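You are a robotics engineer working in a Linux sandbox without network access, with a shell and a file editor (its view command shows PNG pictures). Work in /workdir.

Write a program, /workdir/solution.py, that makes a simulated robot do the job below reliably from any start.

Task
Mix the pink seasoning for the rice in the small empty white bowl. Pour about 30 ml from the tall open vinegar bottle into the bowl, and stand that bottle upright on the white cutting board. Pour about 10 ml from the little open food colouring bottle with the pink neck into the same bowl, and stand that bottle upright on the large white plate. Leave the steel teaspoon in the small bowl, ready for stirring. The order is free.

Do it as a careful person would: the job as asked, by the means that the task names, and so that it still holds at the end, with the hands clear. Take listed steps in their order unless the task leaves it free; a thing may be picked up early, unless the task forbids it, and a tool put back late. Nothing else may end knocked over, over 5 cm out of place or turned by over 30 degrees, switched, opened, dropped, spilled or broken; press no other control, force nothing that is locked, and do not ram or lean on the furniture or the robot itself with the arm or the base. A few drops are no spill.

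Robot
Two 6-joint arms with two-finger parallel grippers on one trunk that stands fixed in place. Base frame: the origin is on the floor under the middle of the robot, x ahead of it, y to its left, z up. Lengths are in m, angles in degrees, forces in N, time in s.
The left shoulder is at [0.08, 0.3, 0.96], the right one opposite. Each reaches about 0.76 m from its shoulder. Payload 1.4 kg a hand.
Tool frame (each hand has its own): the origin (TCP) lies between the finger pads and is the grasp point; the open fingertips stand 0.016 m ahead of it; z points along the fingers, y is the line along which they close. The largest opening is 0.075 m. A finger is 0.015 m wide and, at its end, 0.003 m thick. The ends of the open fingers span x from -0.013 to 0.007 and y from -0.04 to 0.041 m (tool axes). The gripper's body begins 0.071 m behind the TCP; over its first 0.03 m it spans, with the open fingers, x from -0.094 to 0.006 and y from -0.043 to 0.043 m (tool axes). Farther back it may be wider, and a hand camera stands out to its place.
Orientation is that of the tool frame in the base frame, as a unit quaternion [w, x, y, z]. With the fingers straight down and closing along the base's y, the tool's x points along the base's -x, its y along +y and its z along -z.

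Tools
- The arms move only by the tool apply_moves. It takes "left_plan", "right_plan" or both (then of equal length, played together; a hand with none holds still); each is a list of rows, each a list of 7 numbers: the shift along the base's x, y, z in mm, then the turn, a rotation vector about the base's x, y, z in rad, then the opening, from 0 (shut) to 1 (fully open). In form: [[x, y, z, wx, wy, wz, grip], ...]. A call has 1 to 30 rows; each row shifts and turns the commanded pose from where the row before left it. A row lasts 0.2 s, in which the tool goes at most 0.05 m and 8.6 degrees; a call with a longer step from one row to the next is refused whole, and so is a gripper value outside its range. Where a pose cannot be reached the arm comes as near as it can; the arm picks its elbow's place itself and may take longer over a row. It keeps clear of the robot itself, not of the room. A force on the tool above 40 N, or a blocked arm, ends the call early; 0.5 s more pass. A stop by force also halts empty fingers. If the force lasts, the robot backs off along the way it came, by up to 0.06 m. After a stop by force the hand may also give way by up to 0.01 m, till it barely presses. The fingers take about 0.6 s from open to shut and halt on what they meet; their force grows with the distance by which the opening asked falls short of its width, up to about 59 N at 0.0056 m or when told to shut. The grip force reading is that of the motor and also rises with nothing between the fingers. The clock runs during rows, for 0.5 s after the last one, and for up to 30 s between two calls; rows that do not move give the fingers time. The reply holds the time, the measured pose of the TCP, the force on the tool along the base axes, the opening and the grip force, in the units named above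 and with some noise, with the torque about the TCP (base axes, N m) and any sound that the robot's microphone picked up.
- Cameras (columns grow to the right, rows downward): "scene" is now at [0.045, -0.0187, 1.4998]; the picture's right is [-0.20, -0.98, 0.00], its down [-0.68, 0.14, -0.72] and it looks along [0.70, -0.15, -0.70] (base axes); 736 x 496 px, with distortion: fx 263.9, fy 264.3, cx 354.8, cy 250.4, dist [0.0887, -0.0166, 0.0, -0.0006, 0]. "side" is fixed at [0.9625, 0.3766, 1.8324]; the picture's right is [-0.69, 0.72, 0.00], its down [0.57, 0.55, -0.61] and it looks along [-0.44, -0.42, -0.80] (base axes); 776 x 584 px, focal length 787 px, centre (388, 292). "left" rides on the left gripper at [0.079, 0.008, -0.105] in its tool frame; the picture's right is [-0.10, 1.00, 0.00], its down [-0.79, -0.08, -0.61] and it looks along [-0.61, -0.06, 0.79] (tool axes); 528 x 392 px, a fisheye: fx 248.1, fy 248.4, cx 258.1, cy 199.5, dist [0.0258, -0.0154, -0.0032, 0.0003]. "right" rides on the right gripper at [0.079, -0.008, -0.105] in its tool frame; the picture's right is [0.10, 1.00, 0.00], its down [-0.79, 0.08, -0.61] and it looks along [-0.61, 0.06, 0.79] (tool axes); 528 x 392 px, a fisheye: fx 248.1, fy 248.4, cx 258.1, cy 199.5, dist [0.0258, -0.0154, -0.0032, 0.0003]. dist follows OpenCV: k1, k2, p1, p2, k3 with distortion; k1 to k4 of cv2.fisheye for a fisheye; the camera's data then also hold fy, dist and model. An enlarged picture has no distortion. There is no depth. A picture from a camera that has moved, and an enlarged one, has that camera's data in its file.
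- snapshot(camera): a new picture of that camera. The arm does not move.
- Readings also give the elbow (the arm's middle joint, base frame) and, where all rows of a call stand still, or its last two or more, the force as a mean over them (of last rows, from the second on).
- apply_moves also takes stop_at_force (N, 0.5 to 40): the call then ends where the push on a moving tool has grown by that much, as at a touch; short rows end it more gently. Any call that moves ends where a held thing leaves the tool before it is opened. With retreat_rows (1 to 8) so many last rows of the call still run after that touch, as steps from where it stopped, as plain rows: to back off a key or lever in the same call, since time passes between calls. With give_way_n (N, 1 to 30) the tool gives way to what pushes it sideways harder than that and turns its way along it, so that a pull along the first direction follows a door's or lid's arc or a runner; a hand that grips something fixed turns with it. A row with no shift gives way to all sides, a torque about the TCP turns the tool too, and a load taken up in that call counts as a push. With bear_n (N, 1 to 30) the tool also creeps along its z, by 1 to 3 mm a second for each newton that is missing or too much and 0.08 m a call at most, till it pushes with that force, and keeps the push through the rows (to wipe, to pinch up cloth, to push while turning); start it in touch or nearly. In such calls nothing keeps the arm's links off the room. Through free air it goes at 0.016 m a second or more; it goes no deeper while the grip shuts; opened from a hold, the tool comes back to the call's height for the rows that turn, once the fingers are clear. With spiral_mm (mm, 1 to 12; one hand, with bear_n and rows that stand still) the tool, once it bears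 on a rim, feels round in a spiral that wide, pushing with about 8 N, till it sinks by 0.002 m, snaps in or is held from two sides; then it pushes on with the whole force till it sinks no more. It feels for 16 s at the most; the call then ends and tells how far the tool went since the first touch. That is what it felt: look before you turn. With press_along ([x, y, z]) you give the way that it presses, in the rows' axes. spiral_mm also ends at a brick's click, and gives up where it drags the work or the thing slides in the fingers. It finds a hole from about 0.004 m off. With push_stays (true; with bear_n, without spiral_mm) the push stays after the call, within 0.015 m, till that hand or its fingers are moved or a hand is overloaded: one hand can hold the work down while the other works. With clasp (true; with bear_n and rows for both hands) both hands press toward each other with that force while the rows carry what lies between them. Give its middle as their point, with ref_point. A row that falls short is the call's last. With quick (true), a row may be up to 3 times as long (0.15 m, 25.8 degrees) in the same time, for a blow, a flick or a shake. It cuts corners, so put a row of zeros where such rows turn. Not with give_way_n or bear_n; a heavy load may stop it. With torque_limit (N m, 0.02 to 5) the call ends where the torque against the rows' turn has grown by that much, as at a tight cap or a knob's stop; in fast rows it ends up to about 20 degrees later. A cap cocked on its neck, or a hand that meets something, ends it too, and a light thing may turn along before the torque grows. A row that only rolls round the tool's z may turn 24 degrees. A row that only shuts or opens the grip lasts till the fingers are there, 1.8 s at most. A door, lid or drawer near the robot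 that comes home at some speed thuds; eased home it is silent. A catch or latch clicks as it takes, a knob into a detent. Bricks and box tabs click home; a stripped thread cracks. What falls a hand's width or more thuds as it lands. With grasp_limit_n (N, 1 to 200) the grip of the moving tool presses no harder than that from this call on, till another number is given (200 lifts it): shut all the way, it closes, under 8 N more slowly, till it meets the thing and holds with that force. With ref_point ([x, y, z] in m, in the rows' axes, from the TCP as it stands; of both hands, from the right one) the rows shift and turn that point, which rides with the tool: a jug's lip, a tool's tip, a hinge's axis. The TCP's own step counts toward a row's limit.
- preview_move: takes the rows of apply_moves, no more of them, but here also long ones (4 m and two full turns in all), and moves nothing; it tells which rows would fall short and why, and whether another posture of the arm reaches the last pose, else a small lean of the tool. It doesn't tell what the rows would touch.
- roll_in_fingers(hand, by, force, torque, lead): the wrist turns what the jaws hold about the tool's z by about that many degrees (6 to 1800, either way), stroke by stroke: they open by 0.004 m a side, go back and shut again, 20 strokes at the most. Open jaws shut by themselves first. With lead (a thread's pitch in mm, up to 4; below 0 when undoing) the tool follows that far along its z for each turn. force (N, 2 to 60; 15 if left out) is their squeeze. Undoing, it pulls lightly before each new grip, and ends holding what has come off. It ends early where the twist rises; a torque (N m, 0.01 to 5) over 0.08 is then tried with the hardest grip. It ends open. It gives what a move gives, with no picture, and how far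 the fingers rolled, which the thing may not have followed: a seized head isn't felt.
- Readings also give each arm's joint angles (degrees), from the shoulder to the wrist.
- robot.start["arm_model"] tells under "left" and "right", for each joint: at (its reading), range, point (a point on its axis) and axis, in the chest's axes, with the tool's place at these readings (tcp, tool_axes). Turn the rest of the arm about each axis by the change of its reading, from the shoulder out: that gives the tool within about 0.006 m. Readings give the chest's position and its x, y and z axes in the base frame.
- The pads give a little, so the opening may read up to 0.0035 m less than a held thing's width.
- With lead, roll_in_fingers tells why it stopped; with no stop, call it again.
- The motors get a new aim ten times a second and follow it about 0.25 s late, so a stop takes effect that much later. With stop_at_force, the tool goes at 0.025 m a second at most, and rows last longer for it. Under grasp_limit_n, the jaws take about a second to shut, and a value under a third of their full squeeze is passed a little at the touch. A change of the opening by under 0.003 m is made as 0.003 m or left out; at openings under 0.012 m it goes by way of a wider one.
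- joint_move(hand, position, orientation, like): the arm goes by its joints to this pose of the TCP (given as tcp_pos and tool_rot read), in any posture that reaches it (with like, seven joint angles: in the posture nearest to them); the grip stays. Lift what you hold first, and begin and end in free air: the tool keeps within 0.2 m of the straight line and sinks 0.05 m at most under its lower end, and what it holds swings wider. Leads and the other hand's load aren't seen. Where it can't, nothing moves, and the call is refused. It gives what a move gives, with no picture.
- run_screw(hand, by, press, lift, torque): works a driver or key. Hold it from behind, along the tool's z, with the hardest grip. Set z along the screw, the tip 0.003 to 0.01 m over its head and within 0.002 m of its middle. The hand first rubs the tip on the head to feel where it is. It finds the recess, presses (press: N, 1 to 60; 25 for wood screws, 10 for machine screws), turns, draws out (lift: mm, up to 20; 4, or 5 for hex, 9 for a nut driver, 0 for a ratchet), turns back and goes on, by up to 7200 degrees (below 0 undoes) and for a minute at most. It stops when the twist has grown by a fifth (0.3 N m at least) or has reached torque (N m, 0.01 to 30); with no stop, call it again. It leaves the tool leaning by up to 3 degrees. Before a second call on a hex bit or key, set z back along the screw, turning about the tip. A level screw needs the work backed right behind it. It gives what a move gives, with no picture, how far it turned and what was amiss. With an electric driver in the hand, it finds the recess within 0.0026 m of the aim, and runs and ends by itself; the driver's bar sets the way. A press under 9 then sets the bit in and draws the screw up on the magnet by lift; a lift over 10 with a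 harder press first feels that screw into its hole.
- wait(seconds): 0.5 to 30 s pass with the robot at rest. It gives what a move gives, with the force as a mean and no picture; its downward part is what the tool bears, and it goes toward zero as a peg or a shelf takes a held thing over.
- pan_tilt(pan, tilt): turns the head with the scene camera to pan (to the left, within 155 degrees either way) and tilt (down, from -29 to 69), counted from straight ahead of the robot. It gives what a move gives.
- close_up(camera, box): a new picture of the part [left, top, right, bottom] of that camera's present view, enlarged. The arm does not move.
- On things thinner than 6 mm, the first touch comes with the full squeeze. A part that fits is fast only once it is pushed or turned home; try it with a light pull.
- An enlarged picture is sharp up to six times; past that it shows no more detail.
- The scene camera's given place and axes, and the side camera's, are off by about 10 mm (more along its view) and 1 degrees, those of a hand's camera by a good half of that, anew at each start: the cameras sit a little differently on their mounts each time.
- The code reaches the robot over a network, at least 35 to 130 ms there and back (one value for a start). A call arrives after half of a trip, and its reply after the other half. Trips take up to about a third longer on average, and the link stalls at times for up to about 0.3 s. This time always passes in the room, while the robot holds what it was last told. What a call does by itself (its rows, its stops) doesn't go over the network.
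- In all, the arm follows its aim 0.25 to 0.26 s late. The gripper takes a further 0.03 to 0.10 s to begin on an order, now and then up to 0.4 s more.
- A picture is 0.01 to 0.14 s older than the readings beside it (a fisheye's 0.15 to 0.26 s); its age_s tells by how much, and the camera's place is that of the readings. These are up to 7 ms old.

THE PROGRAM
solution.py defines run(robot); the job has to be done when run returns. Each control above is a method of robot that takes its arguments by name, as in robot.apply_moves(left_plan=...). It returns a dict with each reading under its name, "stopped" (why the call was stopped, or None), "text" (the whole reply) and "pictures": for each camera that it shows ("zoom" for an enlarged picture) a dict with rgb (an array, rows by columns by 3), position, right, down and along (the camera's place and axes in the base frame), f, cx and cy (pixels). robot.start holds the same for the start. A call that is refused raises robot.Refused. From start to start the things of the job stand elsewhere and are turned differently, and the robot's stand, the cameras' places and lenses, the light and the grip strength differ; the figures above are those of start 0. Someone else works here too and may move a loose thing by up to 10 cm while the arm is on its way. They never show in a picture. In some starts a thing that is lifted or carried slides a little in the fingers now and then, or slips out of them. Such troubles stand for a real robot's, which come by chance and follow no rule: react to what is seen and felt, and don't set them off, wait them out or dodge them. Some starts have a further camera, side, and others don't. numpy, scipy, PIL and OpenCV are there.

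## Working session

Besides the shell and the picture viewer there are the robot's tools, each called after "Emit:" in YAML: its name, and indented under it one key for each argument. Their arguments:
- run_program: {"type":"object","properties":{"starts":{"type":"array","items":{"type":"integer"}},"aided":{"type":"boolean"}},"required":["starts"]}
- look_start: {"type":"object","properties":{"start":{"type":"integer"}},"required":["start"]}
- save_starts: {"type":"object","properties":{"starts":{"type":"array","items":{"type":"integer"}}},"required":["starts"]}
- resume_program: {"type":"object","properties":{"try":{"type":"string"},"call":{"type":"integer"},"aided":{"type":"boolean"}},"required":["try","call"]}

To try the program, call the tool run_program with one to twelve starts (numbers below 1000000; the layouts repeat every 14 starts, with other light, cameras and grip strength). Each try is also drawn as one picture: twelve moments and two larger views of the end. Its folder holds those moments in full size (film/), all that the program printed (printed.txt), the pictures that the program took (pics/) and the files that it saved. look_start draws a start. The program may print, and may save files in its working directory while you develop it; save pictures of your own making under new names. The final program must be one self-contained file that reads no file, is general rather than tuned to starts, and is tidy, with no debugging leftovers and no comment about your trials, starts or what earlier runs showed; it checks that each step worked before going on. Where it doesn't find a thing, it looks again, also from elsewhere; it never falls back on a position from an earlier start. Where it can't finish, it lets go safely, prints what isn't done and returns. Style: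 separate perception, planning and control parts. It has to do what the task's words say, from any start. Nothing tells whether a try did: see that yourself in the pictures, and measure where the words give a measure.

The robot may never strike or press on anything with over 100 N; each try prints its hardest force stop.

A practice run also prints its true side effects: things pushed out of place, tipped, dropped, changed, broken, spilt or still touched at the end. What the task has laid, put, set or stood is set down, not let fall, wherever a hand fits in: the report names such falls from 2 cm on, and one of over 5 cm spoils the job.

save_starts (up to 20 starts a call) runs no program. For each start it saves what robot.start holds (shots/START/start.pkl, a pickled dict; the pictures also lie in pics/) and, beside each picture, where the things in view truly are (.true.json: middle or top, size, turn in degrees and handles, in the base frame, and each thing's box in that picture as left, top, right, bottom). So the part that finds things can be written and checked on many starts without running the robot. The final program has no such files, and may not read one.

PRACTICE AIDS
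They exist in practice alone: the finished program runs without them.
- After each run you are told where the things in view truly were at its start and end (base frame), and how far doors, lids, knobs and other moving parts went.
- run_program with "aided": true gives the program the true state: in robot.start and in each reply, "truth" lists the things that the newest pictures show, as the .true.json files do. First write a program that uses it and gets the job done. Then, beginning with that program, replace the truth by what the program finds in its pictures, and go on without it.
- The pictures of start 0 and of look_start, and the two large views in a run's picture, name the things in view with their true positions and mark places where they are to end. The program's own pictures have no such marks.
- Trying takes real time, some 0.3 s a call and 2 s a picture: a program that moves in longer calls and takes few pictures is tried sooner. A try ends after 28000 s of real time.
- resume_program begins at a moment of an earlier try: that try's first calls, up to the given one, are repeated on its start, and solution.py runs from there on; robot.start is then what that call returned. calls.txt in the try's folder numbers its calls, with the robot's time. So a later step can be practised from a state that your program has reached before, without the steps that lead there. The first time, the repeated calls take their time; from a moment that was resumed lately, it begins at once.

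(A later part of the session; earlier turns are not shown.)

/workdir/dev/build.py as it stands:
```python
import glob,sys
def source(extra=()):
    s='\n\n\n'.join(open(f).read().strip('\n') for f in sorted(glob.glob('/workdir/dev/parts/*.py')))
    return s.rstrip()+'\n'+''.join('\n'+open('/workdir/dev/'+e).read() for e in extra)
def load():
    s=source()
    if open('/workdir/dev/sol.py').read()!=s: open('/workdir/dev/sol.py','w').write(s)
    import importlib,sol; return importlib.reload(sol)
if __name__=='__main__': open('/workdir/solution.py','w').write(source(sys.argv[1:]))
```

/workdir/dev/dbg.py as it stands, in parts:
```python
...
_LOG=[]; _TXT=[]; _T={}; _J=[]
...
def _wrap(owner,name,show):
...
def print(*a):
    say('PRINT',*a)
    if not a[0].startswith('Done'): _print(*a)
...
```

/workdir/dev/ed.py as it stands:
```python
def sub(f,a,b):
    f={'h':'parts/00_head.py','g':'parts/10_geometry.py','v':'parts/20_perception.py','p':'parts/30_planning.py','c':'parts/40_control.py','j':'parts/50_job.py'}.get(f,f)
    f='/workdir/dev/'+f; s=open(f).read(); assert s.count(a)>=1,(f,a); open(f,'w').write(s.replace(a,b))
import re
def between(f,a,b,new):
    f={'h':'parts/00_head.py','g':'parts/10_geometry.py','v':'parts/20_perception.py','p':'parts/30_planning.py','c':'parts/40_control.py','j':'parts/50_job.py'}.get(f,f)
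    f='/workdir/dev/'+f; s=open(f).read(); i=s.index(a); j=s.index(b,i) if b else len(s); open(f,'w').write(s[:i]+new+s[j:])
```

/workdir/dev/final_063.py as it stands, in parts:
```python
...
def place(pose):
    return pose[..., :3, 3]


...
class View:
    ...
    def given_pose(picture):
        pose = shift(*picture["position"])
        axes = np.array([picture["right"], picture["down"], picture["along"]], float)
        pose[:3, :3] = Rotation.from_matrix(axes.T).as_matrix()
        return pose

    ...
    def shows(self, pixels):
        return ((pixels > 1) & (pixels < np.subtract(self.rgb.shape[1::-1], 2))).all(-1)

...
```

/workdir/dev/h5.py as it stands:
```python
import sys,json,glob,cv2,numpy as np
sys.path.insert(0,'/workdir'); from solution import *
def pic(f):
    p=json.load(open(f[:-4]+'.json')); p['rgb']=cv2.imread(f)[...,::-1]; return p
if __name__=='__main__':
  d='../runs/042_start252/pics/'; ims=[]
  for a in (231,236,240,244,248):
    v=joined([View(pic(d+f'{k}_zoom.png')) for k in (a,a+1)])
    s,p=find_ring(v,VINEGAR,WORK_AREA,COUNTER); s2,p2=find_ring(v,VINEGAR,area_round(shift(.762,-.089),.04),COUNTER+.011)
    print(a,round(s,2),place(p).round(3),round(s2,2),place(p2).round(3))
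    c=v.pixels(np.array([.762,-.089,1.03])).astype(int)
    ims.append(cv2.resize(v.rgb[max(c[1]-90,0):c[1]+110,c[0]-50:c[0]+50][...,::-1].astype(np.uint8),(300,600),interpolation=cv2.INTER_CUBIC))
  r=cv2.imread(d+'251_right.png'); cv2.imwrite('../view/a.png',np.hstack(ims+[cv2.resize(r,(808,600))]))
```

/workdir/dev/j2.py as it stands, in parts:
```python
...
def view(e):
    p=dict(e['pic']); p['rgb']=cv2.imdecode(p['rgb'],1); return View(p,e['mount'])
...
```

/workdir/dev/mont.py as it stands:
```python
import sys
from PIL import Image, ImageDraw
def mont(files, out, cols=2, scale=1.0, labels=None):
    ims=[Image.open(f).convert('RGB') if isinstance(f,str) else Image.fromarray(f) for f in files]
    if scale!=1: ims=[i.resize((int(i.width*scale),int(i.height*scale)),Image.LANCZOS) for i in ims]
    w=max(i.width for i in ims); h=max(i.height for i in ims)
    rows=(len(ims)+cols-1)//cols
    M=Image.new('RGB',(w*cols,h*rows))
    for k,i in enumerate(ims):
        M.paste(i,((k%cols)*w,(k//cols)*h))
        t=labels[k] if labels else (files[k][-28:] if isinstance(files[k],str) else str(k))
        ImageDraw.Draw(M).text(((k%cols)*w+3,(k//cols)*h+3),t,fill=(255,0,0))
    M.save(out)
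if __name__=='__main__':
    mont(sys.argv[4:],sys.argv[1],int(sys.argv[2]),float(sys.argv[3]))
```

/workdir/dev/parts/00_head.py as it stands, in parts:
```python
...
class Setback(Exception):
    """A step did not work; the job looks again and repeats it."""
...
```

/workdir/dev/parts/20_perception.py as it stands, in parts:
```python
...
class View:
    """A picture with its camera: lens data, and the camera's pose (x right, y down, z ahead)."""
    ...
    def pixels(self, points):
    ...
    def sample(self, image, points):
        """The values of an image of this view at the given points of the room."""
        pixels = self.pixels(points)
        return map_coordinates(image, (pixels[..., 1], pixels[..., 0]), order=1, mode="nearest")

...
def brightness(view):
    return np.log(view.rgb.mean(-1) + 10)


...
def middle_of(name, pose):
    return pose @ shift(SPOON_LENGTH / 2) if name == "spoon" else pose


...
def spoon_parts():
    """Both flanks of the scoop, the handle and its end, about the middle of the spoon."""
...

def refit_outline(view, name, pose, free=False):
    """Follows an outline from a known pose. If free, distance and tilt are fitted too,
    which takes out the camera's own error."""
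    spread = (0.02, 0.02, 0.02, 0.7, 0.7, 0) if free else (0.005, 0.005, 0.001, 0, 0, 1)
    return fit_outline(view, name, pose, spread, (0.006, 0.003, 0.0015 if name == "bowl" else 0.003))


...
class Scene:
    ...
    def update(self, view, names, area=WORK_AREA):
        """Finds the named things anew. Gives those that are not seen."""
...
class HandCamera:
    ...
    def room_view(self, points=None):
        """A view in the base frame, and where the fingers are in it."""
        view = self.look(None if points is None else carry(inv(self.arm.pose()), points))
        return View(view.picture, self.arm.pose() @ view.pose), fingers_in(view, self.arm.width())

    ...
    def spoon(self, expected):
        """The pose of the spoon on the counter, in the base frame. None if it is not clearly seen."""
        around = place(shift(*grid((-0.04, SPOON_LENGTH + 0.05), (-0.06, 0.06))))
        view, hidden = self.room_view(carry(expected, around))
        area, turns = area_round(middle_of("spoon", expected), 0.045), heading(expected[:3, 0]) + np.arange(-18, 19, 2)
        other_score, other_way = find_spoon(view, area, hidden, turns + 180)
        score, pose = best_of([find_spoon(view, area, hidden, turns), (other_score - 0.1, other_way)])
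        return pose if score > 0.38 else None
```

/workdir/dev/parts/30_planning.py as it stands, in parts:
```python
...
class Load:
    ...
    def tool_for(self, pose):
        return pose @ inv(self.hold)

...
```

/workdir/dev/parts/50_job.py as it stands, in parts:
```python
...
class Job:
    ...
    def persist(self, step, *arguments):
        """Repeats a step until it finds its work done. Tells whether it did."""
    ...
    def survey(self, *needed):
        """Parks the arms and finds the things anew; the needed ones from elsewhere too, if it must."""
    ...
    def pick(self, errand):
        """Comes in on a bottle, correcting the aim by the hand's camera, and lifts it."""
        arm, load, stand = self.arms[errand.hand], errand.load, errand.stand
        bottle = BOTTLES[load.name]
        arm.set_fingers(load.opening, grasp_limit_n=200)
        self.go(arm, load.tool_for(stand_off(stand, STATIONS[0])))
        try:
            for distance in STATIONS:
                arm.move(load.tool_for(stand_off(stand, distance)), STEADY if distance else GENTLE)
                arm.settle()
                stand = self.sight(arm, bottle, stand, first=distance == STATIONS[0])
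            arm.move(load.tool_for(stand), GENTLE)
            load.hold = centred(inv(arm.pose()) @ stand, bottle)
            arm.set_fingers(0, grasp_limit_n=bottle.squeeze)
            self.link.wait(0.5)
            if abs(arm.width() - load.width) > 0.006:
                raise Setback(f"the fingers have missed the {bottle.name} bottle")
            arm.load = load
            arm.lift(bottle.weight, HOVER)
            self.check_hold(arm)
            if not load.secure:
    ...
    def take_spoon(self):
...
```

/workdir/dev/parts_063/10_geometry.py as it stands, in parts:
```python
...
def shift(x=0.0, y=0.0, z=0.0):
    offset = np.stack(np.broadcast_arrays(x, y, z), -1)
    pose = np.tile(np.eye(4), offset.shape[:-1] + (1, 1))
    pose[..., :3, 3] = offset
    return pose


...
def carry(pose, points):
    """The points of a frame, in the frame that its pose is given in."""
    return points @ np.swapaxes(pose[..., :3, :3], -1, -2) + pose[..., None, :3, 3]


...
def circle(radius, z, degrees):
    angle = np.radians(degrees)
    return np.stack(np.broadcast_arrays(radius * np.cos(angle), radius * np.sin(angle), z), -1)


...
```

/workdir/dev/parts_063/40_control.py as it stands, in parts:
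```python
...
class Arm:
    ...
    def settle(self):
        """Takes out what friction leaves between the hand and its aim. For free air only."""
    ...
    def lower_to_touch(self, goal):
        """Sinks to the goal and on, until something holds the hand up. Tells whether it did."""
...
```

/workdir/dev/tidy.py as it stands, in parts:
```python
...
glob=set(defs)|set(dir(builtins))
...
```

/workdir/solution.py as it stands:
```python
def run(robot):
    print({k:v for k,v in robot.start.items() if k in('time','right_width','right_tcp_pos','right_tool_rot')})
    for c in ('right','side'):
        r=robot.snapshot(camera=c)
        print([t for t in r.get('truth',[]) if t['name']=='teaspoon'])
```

View /workdir/view/a.png

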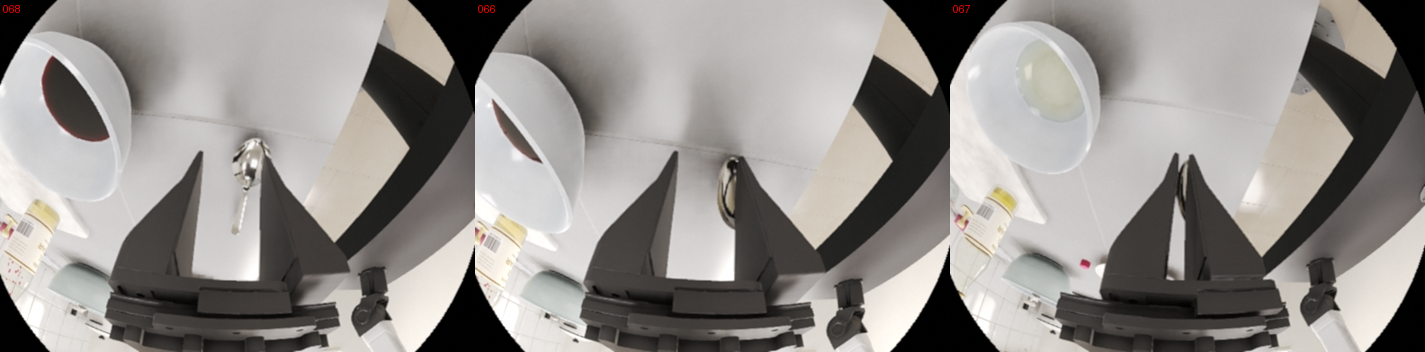

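```bash
cd /workdir/dev; cat > e4.py <<'E'
from ed import *
sub('v','''def refit_outline(view, name, pose, free=False):''','''def scoop_contrast(view, spoon):
    """How uneven the picture is where the flanks of the spoon's scoop should be. Bare counter gives nearly 0."""
    flanks = carry(middle_of("spoon", spoon), np.concatenate([on for on, _ in spoon_parts()[:2]]) + (0, 0, 0.006))
    light = view.sample(brightness(view), flanks)
    return np.abs(light - np.median(light)).mean()


def refit_outline(view, name, pose, free=False):''')
sub('v','''        return pose if score > 0.38 else None
''','''        return pose if score > 0.38 else None

    def spoon_has_gone(self, spoon):
        """Tells whether bare counter is seen in place of the scoop. It works from close above the grip."""
        return scoop_contrast(self.room_view()[0], spoon) < 0.0
''')
sub('j','''                arm.settle()
                if not arm.lower_to_touch(load.tool_for(spoon)):''','''                arm.settle()
                if self.cameras[arm.hand].spoon_has_gone(spoon):
                    raise Setback("the spoon has gone from under the hand")
                if not arm.lower_to_touch(load.tool_for(spoon)):''')
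E
python3 e4.py; cat > sponly.py <<'E'
def _run(s):
    s.persist(s.get_ready)
    def step():
        s.survey('spoon'); s.take_spoon(); return True
    s.persist(step)
Job.run=_run
def _sc(r,view,spoon):
    _LOG[-1].update(pose=view.pose,spoon=spoon,res=r); return f'{r:.3f}'
E
cat > sponly2.py <<'E'
_wrap(None,'scoop_contrast',_sc)
E
python3 build.py sponly.py dbg.py sponly2.py
```

```text
(no output)
```

Emit:
run_program:
  starts: [200,201,202,203,204,205,206,207,208,209,210,211]
  aided: true

```text
start 200: the program ran to its end; ended at 64 s after 47 calls; force stops 0; side effects: teaspoon is still touched; picture: runs/069_start200/film.png
truly, at the start (base frame, m): rice vinegar bottle middle [0.692, -0.32, 0.999], turned 90.0 degrees; small rice bowl middle [0.57, -0.035, 0.93], turned 4.0 degrees; board top [0.815, -0.02, 0.911], turned -88.0 degrees; food colouring bottle middle [0.425, 0.054, 0.943], turned 75.0 degrees; serving plate top [0.487, 0.273, 0.906], turned -20.0 degrees; teaspoon middle [0.507, -0.195, 0.907], turned -1.0 degrees; serving plate middle [0.487, 0.273, 0.91], turned -20.0 degrees; vinegar cap middle [0.55, -0.4, 0.908], turned -90.0 degrees; right unit drawer middle [0.627, -0.3, 0.78], slid to 0.0 (shut 0.0, open 0.475); colouring cap middle [0.65, 0.33, 0.908], turned -90.0 degrees; right middle cupboard door middle [0.429, 0.176, 0.51], turned to 0.0 degrees (shut 0.0, open 108.0)
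truly, at the end (base frame, m): rice vinegar bottle middle [0.692, -0.32, 0.999], turned 90.0 degrees; small rice bowl middle [0.57, -0.035, 0.93], turned 4.0 degrees; board top [0.815, -0.02, 0.911], turned -88.0 degrees; food colouring bottle middle [0.425, 0.054, 0.943], turned 75.0 degrees; serving plate top [0.487, 0.273, 0.906], turned -20.0 degrees; teaspoon middle [0.51, -0.188, 0.954], turned 1.0 degrees; vinegar cap middle [0.55, -0.4, 0.908], turned -90.0 degrees; right unit drawer middle [0.627, -0.3, 0.78], slid to 0.0 (shut 0.0, open 0.475); white board middle [0.815, -0.02, 0.905], turned -88.0 degrees
truly, parts that move: right unit drawer slides from 0 (shut) to 475 (open) mm: 0 at the start, 0 to 0 on the way, 0 at the end; right middle cupboard door turns from 0 (shut) to 108 (open) degrees: 0 at the start, 0 to 0 on the way, 0 at the end

start 201: the program ran to its end; ended at 65 s after 48 calls; force stops 0; side effects: teaspoon is still touched; picture: runs/069_start201/film.png
truly, at the start (base frame, m): rice vinegar bottle middle [0.44, -0.271, 0.999], turned 11.0 degrees; small rice bowl middle [0.537, -0.008, 0.93], turned -87.0 degrees; board top [0.765, 0.03, 0.911], turned -88.0 degrees; food colouring bottle middle [0.579, 0.129, 0.943], turned 61.0 degrees; serving plate top [0.52, 0.27, 0.906], turned -90.0 degrees; teaspoon middle [0.393, -0.082, 0.907], turned -143.0 degrees; vinegar cap middle [0.5, -0.35, 0.908], turned -90.0 degrees; serving plate middle [0.52, 0.27, 0.91], turned -90.0 degrees; colouring cap middle [0.6, 0.38, 0.908], turned -90.0 degrees; right unit drawer middle [0.577, -0.25, 0.78], slid to 0.0 (shut 0.0, open 0.475); right middle cupboard door middle [0.379, 0.226, 0.51], turned to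 0.0 degrees (shut 0.0, open 108.0)
truly, at the end (base frame, m): rice vinegar bottle middle [0.44, -0.271, 0.999], turned 11.0 degrees; small rice bowl middle [0.537, -0.008, 0.93], turned -87.0 degrees; board top [0.765, 0.03, 0.911], turned -88.0 degrees; food colouring bottle middle [0.579, 0.129, 0.943], turned 61.0 degrees; serving plate top [0.52, 0.27, 0.906], turned -90.0 degrees; teaspoon middle [0.391, -0.076, 0.961], turned -133.0 degrees; right unit drawer middle [0.577, -0.25, 0.78], slid to 0.0 (shut 0.0, open 0.475); serving plate middle [0.52, 0.27, 0.91], turned -90.0 degrees; white board middle [0.765, 0.03, 0.905], turned -88.0 degrees
truly, parts that move: right unit drawer slides from 0 (shut) to 475 (open) mm: 0 at the start, 0 to 0 on the way, 0 at the end; right middle cupboard door turns from 0 (shut) to 108 (open) degrees: 0 at the start, 0 to 0 on the way, 0 at the end

start 202: the program ran to its end; ended at 63 s after 45 calls; force stops 0; side effects: teaspoon is still touched; picture: runs/069_start202/film.png
truly, at the start (base frame, m): rice vinegar bottle middle [0.582, -0.207, 0.999], turned -82.0 degrees; small rice bowl middle [0.521, -0.063, 0.93], turned 21.0 degrees; board top [0.765, 0.03, 0.911], turned -88.0 degrees; food colouring bottle middle [0.563, 0.077, 0.943], turned -152.0 degrees; serving plate top [0.428, 0.366, 0.906], turned 75.0 degrees; teaspoon middle [0.385, 0.074, 0.907], turned 97.0 degrees; vinegar cap middle [0.5, -0.35, 0.908], turned -90.0 degrees; serving plate middle [0.428, 0.366, 0.91], turned 75.0 degrees; right unit drawer middle [0.577, -0.25, 0.78], slid to 0.0 (shut 0.0, open 0.475); colouring cap middle [0.6, 0.38, 0.908], turned -90.0 degrees
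truly, at the end (base frame, m): rice vinegar bottle middle [0.582, -0.207, 0.999], turned -82.0 degrees; small rice bowl middle [0.521, -0.063, 0.93], turned 21.0 degrees; board top [0.765, 0.03, 0.911], turned -88.0 degrees; food colouring bottle middle [0.563, 0.077, 0.943], turned -152.0 degrees; serving plate top [0.428, 0.366, 0.906], turned 75.0 degrees; teaspoon middle [0.393, 0.074, 0.96], turned 102.0 degrees; serving plate middle [0.428, 0.366, 0.91], turned 75.0 degrees; white board middle [0.765, 0.03, 0.905], turned -88.0 degrees; colouring cap middle [0.6, 0.38, 0.908], turned -90.0 degrees; right unit drawer middle [0.577, -0.25, 0.78], slid to 0.0 (shut 0.0, open 0.475); vinegar cap middle [0.5, -0.35, 0.908], turned -90.0 degrees
truly, parts that move: right unit drawer slides from 0 (shut) to 475 (open) mm: 0 at the start, 0 to 0 on the way, 0 at the end; right middle cupboard door turns from 0 (shut) to 108 (open) degrees: 0 at the start, 0 to 0 on the way, 0 at the end

start 203: the program ran to its end; ended at 62 s after 46 calls; force stops 0; side effects: teaspoon is still touched; picture: runs/069_start203/film.png
truly, at the start (base frame, m): rice vinegar bottle middle [0.687, -0.268, 0.999], turned 53.0 degrees; small rice bowl middle [0.563, -0.138, 0.93], turned 70.0 degrees; board top [0.815, -0.02, 0.911], turned -88.0 degrees; food colouring bottle middle [0.648, 0.002, 0.943], turned -78.0 degrees; serving plate top [0.488, 0.258, 0.906], turned 174.0 degrees; teaspoon middle [0.414, -0.032, 0.907], turned -98.0 degrees; serving plate middle [0.488, 0.258, 0.91], turned 174.0 degrees; vinegar cap middle [0.55, -0.4, 0.908], turned -90.0 degrees; right unit drawer middle [0.627, -0.3, 0.78], slid to 0.0 (shut 0.0, open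 0.475); colouring cap middle [0.65, 0.33, 0.908], turned -90.0 degrees; right middle cupboard door middle [0.429, 0.176, 0.51], turned to 0.0 degrees (shut 0.0, open 108.0)
truly, at the end (base frame, m): rice vinegar bottle middle [0.687, -0.268, 0.999], turned 53.0 degrees; small rice bowl middle [0.563, -0.138, 0.93], turned 70.0 degrees; board top [0.815, -0.02, 0.911], turned -88.0 degrees; food colouring bottle middle [0.648, 0.002, 0.943], turned -78.0 degrees; serving plate top [0.488, 0.258, 0.906], turned 174.0 degrees; teaspoon middle [0.415, -0.032, 0.963], turned -98.0 degrees; serving plate middle [0.488, 0.258, 0.91], turned 174.0 degrees; white board middle [0.815, -0.02, 0.905], turned -88.0 degrees; right unit drawer middle [0.627, -0.3, 0.78], slid to 0.0 (shut 0.0, open 0.475); vinegar cap middle [0.55, -0.4, 0.908], turned -90.0 degrees; colouring cap middle [0.65, 0.33, 0.908], turned -90.0 degrees
truly, parts that move: right unit drawer slides from 0 (shut) to 475 (open) mm: 0 at the start, 0 to 0 on the way, 0 at the end; right middle cupboard door turns from 0 (shut) to 108 (open) degrees: 0 at the start, 0 to 0 on the way, 0 at the end

start 204: the program ran to its end; ended at 63 s after 46 calls; force stops 0; side effects: teaspoon is still touched; picture: runs/069_start204/film.png
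truly, at the start (base frame, m): rice vinegar bottle middle [0.44, -0.178, 0.999], turned -157.0 degrees; small rice bowl middle [0.524, -0.049, 0.93], turned 66.0 degrees; board top [0.765, 0.03, 0.911], turned -88.0 degrees; food colouring bottle middle [0.584, 0.116, 0.943], turned 26.0 degrees; serving plate top [0.468, 0.379, 0.906], turned -95.0 degrees; teaspoon middle [0.41, -0.05, 0.907], turned -90.0 degrees; vinegar cap middle [0.5, -0.35, 0.908], turned -90.0 degrees; serving plate middle [0.468, 0.379, 0.91], turned -95.0 degrees; right unit drawer middle [0.577, -0.25, 0.78], slid to 0.0 (shut 0.0, open 0.475); colouring cap middle [0.6, 0.38, 0.908], turned -90.0 degrees; right middle cupboard door middle [0.379, 0.226, 0.51], turned to 0.0 degrees (shut 0.0, open 108.0)
truly, at the end (base frame, m): rice vinegar bottle middle [0.44, -0.178, 0.999], turned -157.0 degrees; small rice bowl middle [0.524, -0.049, 0.93], turned 66.0 degrees; board top [0.765, 0.03, 0.911], turned -88.0 degrees; food colouring bottle middle [0.584, 0.116, 0.943], turned 26.0 degrees; serving plate top [0.468, 0.379, 0.906], turned -95.0 degrees; teaspoon middle [0.409, -0.05, 0.97], turned -94.0 degrees; vinegar cap middle [0.5, -0.35, 0.908], turned -90.0 degrees; right unit drawer middle [0.577, -0.25, 0.78], slid to 0.0 (shut 0.0, open 0.475); white board middle [0.765, 0.03, 0.905], turned -88.0 degrees; serving plate middle [0.468, 0.379, 0.91], turned -95.0 degrees
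truly, parts that move: right unit drawer slides from 0 (shut) to 475 (open) mm: 0 at the start, 0 to 0 on the way, 0 at the end; right middle cupboard door turns from 0 (shut) to 108 (open) degrees: 0 at the start, 0 to 0 on the way, 0 at the end

start 205: the program ran to its end; ended at 62 s after 47 calls; force stops 0; side effects: teaspoon is still touched; picture: runs/069_start205/film.png
truly, at the start (base frame, m): rice vinegar bottle middle [0.558, -0.1, 0.999], turned 16.0 degrees; small rice bowl middle [0.519, 0.055, 0.93], turned 121.0 degrees; board top [0.765, 0.03, 0.911], turned -88.0 degrees; food colouring bottle middle [0.391, 0.064, 0.943], turned -163.0 degrees; serving plate top [0.52, 0.27, 0.906], turned -90.0 degrees; teaspoon middle [0.418, -0.108, 0.907], turned 81.0 degrees; serving plate middle [0.52, 0.27, 0.91], turned -90.0 degrees; vinegar cap middle [0.5, -0.35, 0.908], turned -90.0 degrees; right unit drawer middle [0.577, -0.25, 0.78], slid to 0.0 (shut 0.0, open 0.475); colouring cap middle [0.6, 0.38, 0.908], turned -90.0 degrees; right middle cupboard door middle [0.379, 0.226, 0.51], turned to 0.0 degrees (shut 0.0, open 108.0)
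truly, at the end (base frame, m): rice vinegar bottle middle [0.558, -0.1, 0.999], turned 16.0 degrees; small rice bowl middle [0.519, 0.055, 0.93], turned 121.0 degrees; board top [0.765, 0.03, 0.911], turned -88.0 degrees; food colouring bottle middle [0.391, 0.064, 0.943], turned -163.0 degrees; serving plate top [0.52, 0.27, 0.906], turned -90.0 degrees; teaspoon middle [0.405, -0.106, 0.971], turned 67.0 degrees; vinegar cap middle [0.5, -0.35, 0.908], turned -90.0 degrees; right unit drawer middle [0.577, -0.25, 0.78], slid to 0.0 (shut 0.0, open 0.475); white board middle [0.765, 0.03, 0.905], turned -88.0 degrees; serving plate middle [0.52, 0.27, 0.91], turned -90.0 degrees
truly, parts that move: right unit drawer slides from 0 (shut) to 475 (open) mm: 0 at the start, 0 to 0 on the way, 0 at the end; right middle cupboard door turns from 0 (shut) to 108 (open) degrees: 0 at the start, 0 to 0 on the way, 0 at the end

start 206: the program ran to its end; ended at 62 s after 45 calls; force stops 0; side effects: teaspoon is still touched; picture: runs/069_start206/film.png
truly, at the start (base frame, m): rice vinegar bottle middle [0.528, -0.256, 0.999], turned -111.0 degrees; small rice bowl middle [0.6, -0.107, 0.93], turned 179.0 degrees; board top [0.815, -0.02, 0.911], turned -88.0 degrees; food colouring bottle middle [0.512, 0.001, 0.943], turned 116.0 degrees; serving plate top [0.464, 0.208, 0.906], turned -1.0 degrees; teaspoon middle [0.441, -0.05, 0.907], turned 101.0 degrees; serving plate middle [0.464, 0.208, 0.91], turned -1.0 degrees; vinegar cap middle [0.55, -0.4, 0.908], turned -90.0 degrees; right unit drawer middle [0.627, -0.3, 0.78], slid to 0.0 (shut 0.0, open 0.475); colouring cap middle [0.65, 0.33, 0.908], turned -90.0 degrees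; right middle cupboard door middle [0.429, 0.176, 0.51], turned to 0.0 degrees (shut 0.0, open 108.0)
truly, at the end (base frame, m): rice vinegar bottle middle [0.528, -0.256, 0.999], turned -111.0 degrees; small rice bowl middle [0.6, -0.107, 0.93], turned 179.0 degrees; board top [0.815, -0.02, 0.911], turned -88.0 degrees; food colouring bottle middle [0.512, 0.001, 0.943], turned 116.0 degrees; serving plate top [0.464, 0.208, 0.906], turned -1.0 degrees; teaspoon middle [0.441, -0.049, 0.974], turned 108.0 degrees; serving plate middle [0.464, 0.208, 0.91], turned -1.0 degrees; vinegar cap middle [0.55, -0.4, 0.908], turned -90.0 degrees; right unit drawer middle [0.627, -0.3, 0.78], slid to 0.0 (shut 0.0, open 0.475); white board middle [0.815, -0.02, 0.905], turned -88.0 degrees
truly, parts that move: right unit drawer slides from 0 (shut) to 475 (open) mm: 0 at the start, 0 to 0 on the way, 0 at the end; right middle cupboard door turns from 0 (shut) to 108 (open) degrees: 0 at the start, 0 to 0 on the way, 0 at the end

start 207: the program ran to its end; ended at 69 s after 51 calls; force stops 0; side effects: teaspoon is still touched; picture: runs/069_start207/film.png
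truly, at the start (base frame, m): rice vinegar bottle middle [0.574, -0.292, 0.999], turned 67.0 degrees; small rice bowl middle [0.528, 0.059, 0.93], turned 39.0 degrees; board top [0.765, 0.08, 0.911], turned -88.0 degrees; food colouring bottle middle [0.383, 0.19, 0.943], turned -17.0 degrees; serving plate top [0.52, 0.32, 0.906], turned -90.0 degrees; teaspoon middle [0.39, 0.041, 0.907], turned 111.0 degrees; vinegar cap middle [0.5, -0.3, 0.908], turned -90.0 degrees; serving plate middle [0.52, 0.32, 0.91], turned -90.0 degrees; right unit drawer middle [0.577, -0.2, 0.78], slid to 0.0 (shut 0.0, open 0.475); colouring cap middle [0.6, 0.43, 0.908], turned -90.0 degrees; right middle cupboard door middle [0.379, 0.276, 0.51], turned to 0.0 degrees (shut 0.0, open 108.0)
truly, at the end (base frame, m): rice vinegar bottle middle [0.574, -0.292, 0.999], turned 67.0 degrees; small rice bowl middle [0.528, 0.059, 0.93], turned 39.0 degrees; board top [0.765, 0.08, 0.911], turned -88.0 degrees; food colouring bottle middle [0.383, 0.19, 0.943], turned -17.0 degrees; serving plate top [0.52, 0.32, 0.906], turned -90.0 degrees; teaspoon middle [0.387, 0.037, 0.96], turned 101.0 degrees; serving plate middle [0.52, 0.32, 0.91], turned -90.0 degrees; vinegar cap middle [0.5, -0.3, 0.908], turned -90.0 degrees; right unit drawer middle [0.577, -0.2, 0.78], slid to 0.0 (shut 0.0, open 0.475); white board middle [0.765, 0.08, 0.905], turned -88.0 degrees
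truly, parts that move: right unit drawer slides from 0 (shut) to 475 (open) mm: 0 at the start, 0 to 0 on the way, 0 at the end; right middle cupboard door turns from 0 (shut) to 108 (open) degrees: 0 at the start, 0 to 0 on the way, 0 at the end

start 208: the program ran to its end; ended at 63 s after 48 calls; force stops 0; side effects: teaspoon is still touched; picture: runs/069_start208/film.png
truly, at the start (base frame, m): rice vinegar bottle middle [0.55, -0.15, 0.999], turned 102.0 degrees; small rice bowl middle [0.595, -0.03, 0.93], turned 105.0 degrees; board top [0.815, -0.02, 0.911], turned -88.0 degrees; food colouring bottle middle [0.473, 0.054, 0.943], turned 7.0 degrees; serving plate top [0.487, 0.229, 0.906], turned -104.0 degrees; teaspoon middle [0.409, -0.114, 0.907], turned 89.0 degrees; serving plate middle [0.487, 0.229, 0.91], turned -104.0 degrees; vinegar cap middle [0.55, -0.4, 0.908], turned -90.0 degrees; right unit drawer middle [0.627, -0.3, 0.78], slid to 0.0 (shut 0.0, open 0.475); colouring cap middle [0.65, 0.33, 0.908], turned -90.0 degrees; right middle cupboard door middle [0.429, 0.176, 0.51], turned to 0.0 degrees (shut 0.0, open 108.0)
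truly, at the end (base frame, m): rice vinegar bottle middle [0.55, -0.15, 0.999], turned 102.0 degrees; small rice bowl middle [0.595, -0.03, 0.93], turned 105.0 degrees; board top [0.815, -0.02, 0.911], turned -88.0 degrees; food colouring bottle middle [0.473, 0.054, 0.943], turned 7.0 degrees; serving plate top [0.487, 0.229, 0.906], turned -104.0 degrees; teaspoon middle [0.41, -0.114, 0.957], turned 90.0 degrees; vinegar cap middle [0.55, -0.4, 0.908], turned -90.0 degrees; right unit drawer middle [0.627, -0.3, 0.78], slid to 0.0 (shut 0.0, open 0.475); serving plate middle [0.487, 0.229, 0.91], turned -104.0 degrees; white board middle [0.815, -0.02, 0.905], turned -88.0 degrees
truly, parts that move: right unit drawer slides from 0 (shut) to 475 (open) mm: 0 at the start, 0 to 0 on the way, 0 at the end; right middle cupboard door turns from 0 (shut) to 108 (open) degrees: 0 at the start, 0 to 0 on the way, 0 at the end

start 209: the program ran to its end; ended at 136 s after 58 calls; force stops 0; side effects: none; picture: runs/069_start209/film.png
truly, at the start (base frame, m): rice vinegar bottle middle [0.384, -0.239, 0.999], turned 55.0 degrees; small rice bowl middle [0.527, -0.084, 0.93], turned -21.0 degrees; board top [0.765, 0.03, 0.911], turned -88.0 degrees; food colouring bottle middle [0.574, 0.077, 0.943], turned 134.0 degrees; serving plate top [0.52, 0.27, 0.906], turned -90.0 degrees; teaspoon middle [0.392, -0.083, 0.907], turned 90.0 degrees; vinegar cap middle [0.5, -0.35, 0.908], turned -90.0 degrees; serving plate middle [0.52, 0.27, 0.91], turned -90.0 degrees; colouring cap middle [0.6, 0.38, 0.908], turned -90.0 degrees; right unit drawer middle [0.577, -0.25, 0.78], slid to 0.0 (shut 0.0, open 0.475); right middle cupboard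 door middle [0.379, 0.226, 0.51], turned to 0.0 degrees (shut 0.0, open 108.0)
truly, at the end (base frame, m): rice vinegar bottle middle [0.384, -0.239, 0.999], turned 55.0 degrees; small rice bowl middle [0.527, -0.084, 0.93], turned -21.0 degrees; board top [0.765, 0.03, 0.911], turned -88.0 degrees; food colouring bottle middle [0.574, 0.077, 0.943], turned 134.0 degrees; serving plate top [0.52, 0.27, 0.906], turned -90.0 degrees; teaspoon middle [0.392, -0.083, 0.907], turned 90.0 degrees
truly, parts that move: right unit drawer slides from 0 (shut) to 475 (open) mm: 0 at the start, 0 to 0 on the way, 0 at the end; right middle cupboard door turns from 0 (shut) to 108 (open) degrees: 0 at the start, 0 to 0 on the way, 0 at the end
Trying again: no free way for the right arm
Trying again: no free way for the right arm
Trying again: no free way for the right arm
Trying again: no free way for the right arm
Trying again: no free way for the right arm
Trying again: no free way for the right arm
Trying again: no free way for the right arm
Trying again: no free way for the right arm
Trying again: no free way for the right arm
Trying again: no free way for the right arm
Trying again: no free way for the right arm
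Trying again: no free way for the right arm
Giving up on the step step

start 210: the program ran to its end; ended at 62 s after 45 calls; force stops 0; side effects: teaspoon is still touched; picture: runs/069_start210/film.png
truly, at the start (base frame, m): rice vinegar bottle middle [0.629, -0.229, 0.999], turned -92.0 degrees; small rice bowl middle [0.502, -0.042, 0.93], turned 126.0 degrees; board top [0.815, -0.02, 0.911], turned -88.0 degrees; food colouring bottle middle [0.62, -0.039, 0.943], turned -17.0 degrees; serving plate top [0.57, 0.22, 0.906], turned -90.0 degrees; teaspoon middle [0.452, -0.214, 0.907], turned -162.0 degrees; vinegar cap middle [0.55, -0.4, 0.908], turned -90.0 degrees; serving plate middle [0.57, 0.22, 0.91], turned -90.0 degrees; right unit drawer middle [0.627, -0.3, 0.78], slid to 0.0 (shut 0.0, open 0.475); colouring cap middle [0.65, 0.33, 0.908], turned -90.0 degrees; right middle cupboard door middle [0.429, 0.176, 0.51], turned to 0.0 degrees (shut 0.0, open 108.0)
truly, at the end (base frame, m): rice vinegar bottle middle [0.629, -0.229, 0.999], turned -92.0 degrees; small rice bowl middle [0.502, -0.042, 0.93], turned 126.0 degrees; board top [0.815, -0.02, 0.911], turned -88.0 degrees; food colouring bottle middle [0.62, -0.039, 0.943], turned -17.0 degrees; serving plate top [0.57, 0.22, 0.906], turned -90.0 degrees; teaspoon middle [0.454, -0.209, 0.968], turned -147.0 degrees; vinegar cap middle [0.55, -0.4, 0.908], turned -90.0 degrees; right unit drawer middle [0.627, -0.3, 0.78], slid to 0.0 (shut 0.0, open 0.475); white board middle [0.815, -0.02, 0.905], turned -88.0 degrees; serving plate middle [0.57, 0.22, 0.91], turned -90.0 degrees
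truly, parts that move: right unit drawer slides from 0 (shut) to 475 (open) mm: 0 at the start, 0 to 0 on the way, 0 at the end; right middle cupboard door turns from 0 (shut) to 108 (open) degrees: 0 at the start, 0 to 0 on the way, 0 at the end

start 211: the program ran to its end; ended at 60 s after 46 calls; force stops 0; side effects: teaspoon is still touched; teaspoon does not stay where it was left; picture: runs/069_start211/film.png
truly, at the start (base frame, m): rice vinegar bottle middle [0.526, -0.28, 0.999], turned 117.0 degrees; small rice bowl middle [0.552, -0.116, 0.93], turned 173.0 degrees; board top [0.765, -0.07, 0.911], turned -88.0 degrees; food colouring bottle middle [0.42, 0.016, 0.943], turned 169.0 degrees; serving plate top [0.435, 0.205, 0.906], turned 89.0 degrees; teaspoon middle [0.379, -0.257, 0.907], turned 92.0 degrees; serving plate middle [0.435, 0.205, 0.91], turned 89.0 degrees; vinegar cap middle [0.5, -0.45, 0.908], turned -90.0 degrees; right unit drawer middle [0.577, -0.35, 0.78], slid to 0.0 (shut 0.0, open 0.475); colouring cap middle [0.6, 0.28, 0.908], turned -90.0 degrees; left middle cupboard door middle [0.379, 0.574, 0.51], turned to 0.0 degrees (shut 0.0, open 108.0)
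truly, at the end (base frame, m): rice vinegar bottle middle [0.526, -0.28, 0.999], turned 117.0 degrees; small rice bowl middle [0.552, -0.116, 0.93], turned 173.0 degrees; board top [0.765, -0.07, 0.911], turned -88.0 degrees; food colouring bottle middle [0.42, 0.016, 0.943], turned 169.0 degrees; serving plate top [0.435, 0.205, 0.906], turned 89.0 degrees; teaspoon middle [0.37, -0.257, 0.96], turned 90.0 degrees; vinegar cap middle [0.5, -0.45, 0.908], turned -90.0 degrees; right unit drawer middle [0.577, -0.35, 0.78], slid to 0.0 (shut 0.0, open 0.475)
truly, parts that move: right unit drawer slides from 0 (shut) to 475 (open) mm: 0 at the start, 0 to 0 on the way, 0 at the end; left middle cupboard door turns from 0 (shut) to 108 (open) degrees: 0 at the start, 0 to 0 on the way, 0 at the end
```

```bash
cd /workdir/dev; python3 build.py; cat > n6.py <<'E'
import glob,pickle,cv2,numpy as np
from h5 import *
from mont import mont
ims=[];lab=[]
for f in sorted(glob.glob('../runs/069*/log.pkl')):
    L=pickle.load(open(f,'rb')); o=[]
    for e in L:
        if 'spoon' in e:
            p=dict(e['pic']); p['rgb']=cv2.imdecode(p['rgb'],1); v=View(p,e['pose']); s=e['spoon']
            o.append(f"{scoop_contrast(v,s):.3f} bare "+' '.join(f'{scoop_contrast(v,s@shift(x,y)):.3f}' for x,y in ((-.055,0),(-.07,0),(0,.035),(0,-.035))))
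            im=np.ascontiguousarray(p['rgb'])
            for q in v.pixels(carry(middle_of('spoon',s),np.concatenate([on for on,_ in spoon_parts()[:2]])[::9]+(0,0,.006))): cv2.circle(im,tuple(int(c) for c in q),1,(0,255,0),-1)
    print(f[8:20],*o,sep=' | ')
    if o: ims.append(im[20:330,110:420]); lab.append(f[17:20])
mont(ims,'../view/a.png',4,1,lab)
E
python3 n6.py
```

```text
069_start200 | 0.064 bare 0.030 0.036 0.431 0.524 | 0.080 bare 0.009 0.032 0.415 0.534
069_start201 | 0.317 bare 0.098 0.108 0.119 0.012 | 0.287 bare 0.086 0.099 0.130 0.013
069_start202 | 0.270 bare 0.137 0.120 0.011 0.282 | 0.261 bare 0.109 0.097 0.010 0.292
069_start203 | 0.174 bare 0.019 0.026 0.061 0.010 | 0.155 bare 0.019 0.024 0.075 0.010
069_start204 | 0.155 bare 0.035 0.039 0.013 0.059 | 0.172 bare 0.018 0.017 0.011 0.052
069_start205 | 0.170 bare 0.020 0.004 0.397 0.440 | 0.148 bare 0.011 0.008 0.338 0.407
069_start206 | 0.091 bare 0.062 0.074 0.006 0.058 | 0.084 bare 0.102 0.117 0.010 0.016
069_start207 | 0.329 bare 0.075 0.098 0.013 0.111 | 0.300 bare 0.042 0.048 0.006 0.116
069_start208 | 0.171 bare 0.009 0.009 0.009 0.169 | 0.160 bare 0.266 0.297 0.006 0.191
069_start209
069_start210 | 0.179 bare 0.447 0.408 0.048 0.010 | 0.215 bare 0.473 0.396 0.053 0.012
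069_start211 | 0.199 bare 0.007 0.007 0.010 0.069 | 0.202 bare 0.004 0.004 0.009 0.063
```

View /workdir/view/a.png

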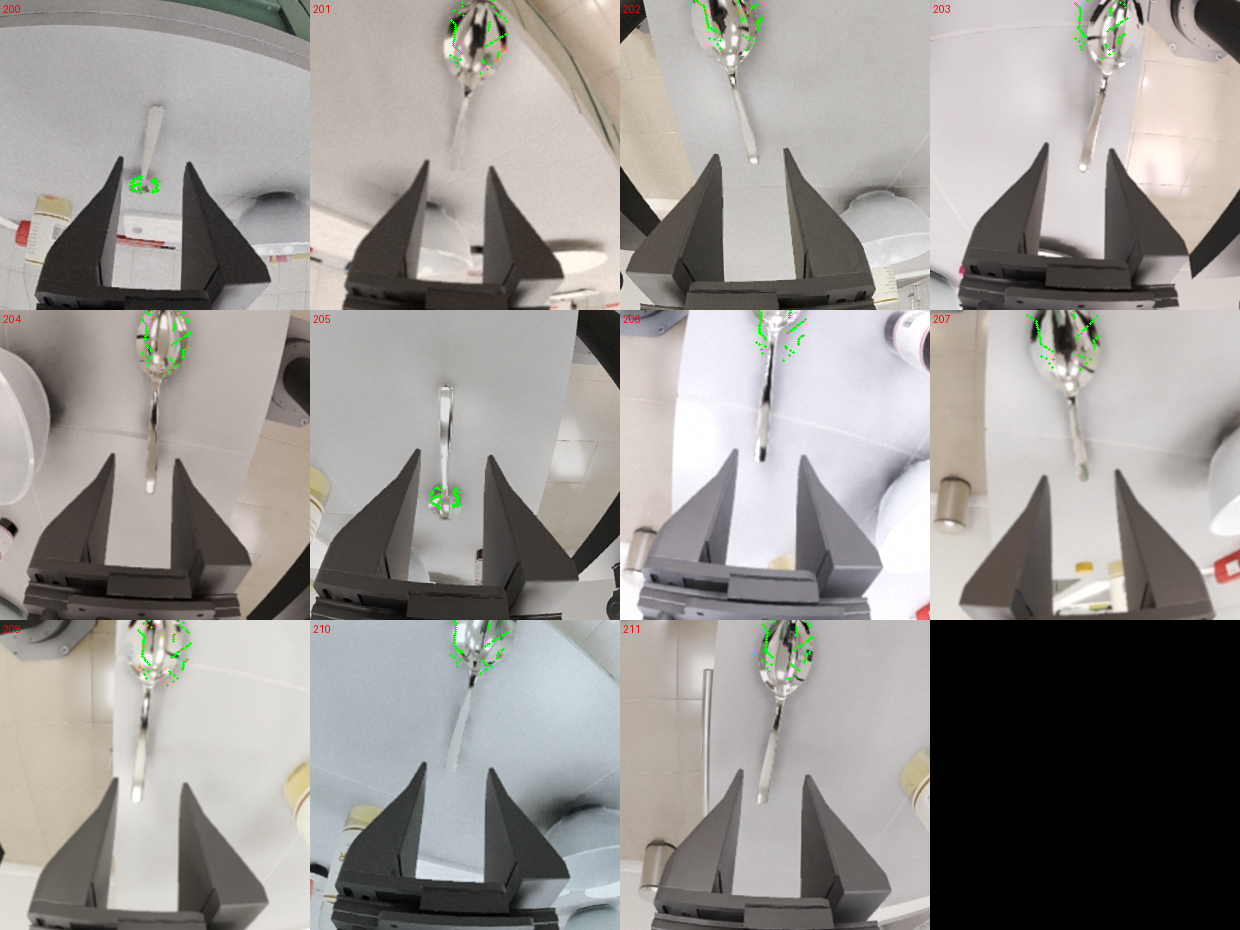

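```bash
cd /workdir/dev; cat > e5.py <<'E'
from ed import *
between('v','def scoop_contrast(','def refit_outline(','''def scoop_is_missing(view, spoon):
    """Tells whether even, light counter is seen where the flanks of the spoon's scoop should be."""
    flanks = carry(middle_of("spoon", spoon), np.concatenate([on for on, _ in spoon_parts()[:2]]) + (0, 0, 0.006))
    in_sight, image = view.shows(view.pixels(flanks)), brightness(view)
    if in_sight.mean() < 0.5:
        return False
    light = view.sample(image, flanks[in_sight])
    return np.abs(light - np.median(light)).mean() < 0.025 and np.median(light) > np.median(image) - 0.4


''')
between('v','''
    def spoon_has_gone(''',None,'')
sub('j','''self.cameras[arm.hand].spoon_has_gone(spoon)''','''scoop_is_missing(self.cameras[arm.hand].room_view()[0], spoon)''')
E
python3 e5.py; python3 build.py; cat > n6.py <<'E'
import glob,pickle,cv2,numpy as np
from h5 import *
o=[]
for f in sorted(glob.glob('../runs/069*/log.pkl')):
    for e in pickle.load(open(f,'rb')):
        if 'spoon' in e:
            p=dict(e['pic']); p['rgb']=cv2.imdecode(p['rgb'],1); o.append(int(scoop_is_missing(View(p,e['pose']),e['spoon'])))
print(o)
e=pickle.load(open('../runs/065_start106/log.pkl','rb'))[92]
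p=pic(sorted(glob.glob('../runs/068_start106/pics/*_right.png'))[-1])
v=View(p,View.given_pose(p)@inv(View.given_pose(e['pic']))@e['pose'])
print(scoop_is_missing(v,e['res'][1]),place(e['res'][1]))
E
python3 n6.py; python3 tidy.py; diff final_063.py ../solution.py
```

```text
[0, 0, 0, 0, 0, 0, 0, 0, 0, 0, 0, 0, 0, 0, 0, 0, 0, 0, 0, 0, 0, 0]
True [ 0.41349129 -0.11026641  0.9       ]
1990 lines; long: []
trailing [] triple blank []
unused []
[]
[(1592, 'print(f"Trying again: {setback}")'), (1594, 'print(f"Cannot go on: {reason!r}")'), (1596, 'print(f"Giving up on the step {step.__name__}")'), (1605, 'print(f"{\'Done\' if done else \'NOT done\'}: {what}")'), (1978, 'print(f"While letting go: {trouble!r}")')]
70c70
<     grips=((0.005, 0.094, 16, 0), (0.005, 0.089, 23, 0), (0.001, 0.105, 8, 0.8)))
---
>     grips=((0.001, 0.094, 16, 0), (0.001, 0.089, 23, 0), (0.001, 0.105, 8, 0.8)))
574a575,584
> def scoop_is_missing(view, spoon):
>     """Tells whether even, light counter is seen where the flanks of the spoon's scoop should be."""
>     flanks = carry(middle_of("spoon", spoon), np.concatenate([on for on, _ in spoon_parts()[:2]]) + (0, 0, 0.006))
>     in_sight, image = view.shows(view.pixels(flanks)), brightness(view)
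>     if in_sight.mean() < 0.5:
>         return False
>     light = view.sample(image, flanks[in_sight])
>     return np.abs(light - np.median(light)).mean() < 0.025 and np.median(light) > np.median(image) - 0.4
> 
> 
596c606,609
<     """The coloured liquid in the bowl, from how far it reaches up the far and side walls. None if unclear."""
---
>     """The coloured liquid in the bowl, from how far it reaches up the far and side walls. None if unclear.
> 
>     Its middle may mirror a lamp, but along the shore it stays dark.
>     """
602c615,616
<     if profile[:40].mean() > 0.5:
---
>     dark = np.flatnonzero((profile < 0.5) & (radii < 0.042))
>     if not dark.size or radii[dark[-1]] < 0.01:
604c618
<     near = np.abs(radii - radii[np.argmax(profile > 0.5)]) < 0.004
---
>     near = np.abs(radii - radii[dark[-1] + np.argmax(profile[dark[-1]:] > 0.5)]) < 0.004
726c740
<     """Where the things are, as the scene camera sees them."""
---
>     """Where the things are, as a camera over the room sees them: the scene camera, or else the side one."""
729a744
>         self.cameras = ["scene", "side"] if "side" in link.readings["pictures"] else ["scene"]
738c753,759
<         self.wide, self.exact_bowl = View(self.link.snapshot("scene")), None
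---
>         self.wide, self.exact_bowl = View(self.link.snapshot(self.cameras[0])), None
> 
>     def change_camera(self):
>         if len(self.cameras) > 1:
>             self.cameras.reverse()
>             self.offsets = {}
>             self.turn_head(*HEAD_POSES[0])
777c798
<         return View(self.link.close_up("scene", self.wide.box_round(points)))
---
>         return View(self.link.close_up(self.cameras[0], self.wide.box_round(points)))
898a920
> LEANS = (0, 6, 12)           # set down with such a lean, a bottle rights itself
976c998
<     """Tells whether the fingers are well round the bottle, neither at its edge nor too deep."""
---
>     """Tells whether the bottle lies on the pads: neither at the tips nor behind, where it is wedged inward."""
979c1001
<     return (-0.014 < beyond < 0.017 and abs(height - bottle.grips[0][1]) < 0.016 + 0.05 * bottle.height
---
>     return (-0.014 < beyond < 0.011 and abs(height - bottle.grips[0][1]) < 0.016 + 0.05 * bottle.height
1546a1569
>         self.spoon_taken = False
1644a1668,1669
>         if missing and not held:
>             self.scene.change_camera()
1801a1827,1842
>     def find_place(self, arm, taker):
>         """A pose in which to leave the bottle, and the arm that is to take it on from there.
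> 
>         If it has turned in the fingers, it may have to lean for the hand to clear the counter.
>         """
>         planner, bottle = self.planner(arm), BOTTLES[arm.load.name]
>         for lean in LEANS:
>             leaning = shift(bottle.radius) @ turn(Y, lean) @ shift(-bottle.radius)
>             load = replace(arm.load, hold=arm.load.hold @ inv(leaning))
>             for next_arm in (taker, None if taker else self.other(arm)):
>                 cost, stand = (planner.put_for(self.planner(next_arm), bottle, load) if next_arm
>                                else planner.put(bottle, load))
>                 if np.isfinite(cost):
>                     return stand @ leaning, next_arm
>         raise Setback(f"no place for the {bottle.name} bottle can be reached")
> 
1804,1812c1845,1846
<         load, planner = arm.load, self.planner(arm)
<         bottle = BOTTLES[load.name]
<         for next_arm in (taker, None if taker else self.other(arm)):
<             cost, stand = (planner.put_for(self.planner(next_arm), bottle, load) if next_arm
<                            else planner.put(bottle, load))
<             if np.isfinite(cost):
<                 break
<         else:
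<             raise Setback(f"no place for the {bottle.name} bottle can be reached")
---
>         load, bottle = arm.load, BOTTLES[arm.load.name]
>         stand, next_arm = self.find_place(arm, taker)
1822c1856
<         """Lowers the bottle until it stands, and lets go only if it is upright."""
---
>         """Lowers the bottle until it stands, and lets go only if it will stay upright."""
1829c1863
<             if tilt(arm.pose() @ load.hold) < 6:
---
>             if tilt(arm.pose() @ load.hold) < max(tilt(stand) + 3, 6):
1851c1885
<             if self.scene.spoon_in_bowl(self.content()):
---
>             if self.spoon_taken and self.scene.spoon_in_bowl(self.content()):
1874a1909,1910
>                 if scoop_is_missing(self.cameras[arm.hand].room_view()[0], spoon):
>                     raise Setback("the spoon has gone from under the hand")
1884c1920
<             load.hold, arm.load = inv(arm.pose()) @ spoon, load
---
>             load.hold, arm.load, self.spoon_taken = inv(arm.pose()) @ spoon, load, True
```

```bash
cd /workdir/dev; python3 build.py; cp ../solution.py final_070.py; rm -rf parts_070; cp -r parts parts_070
```

```text
(no output)
```

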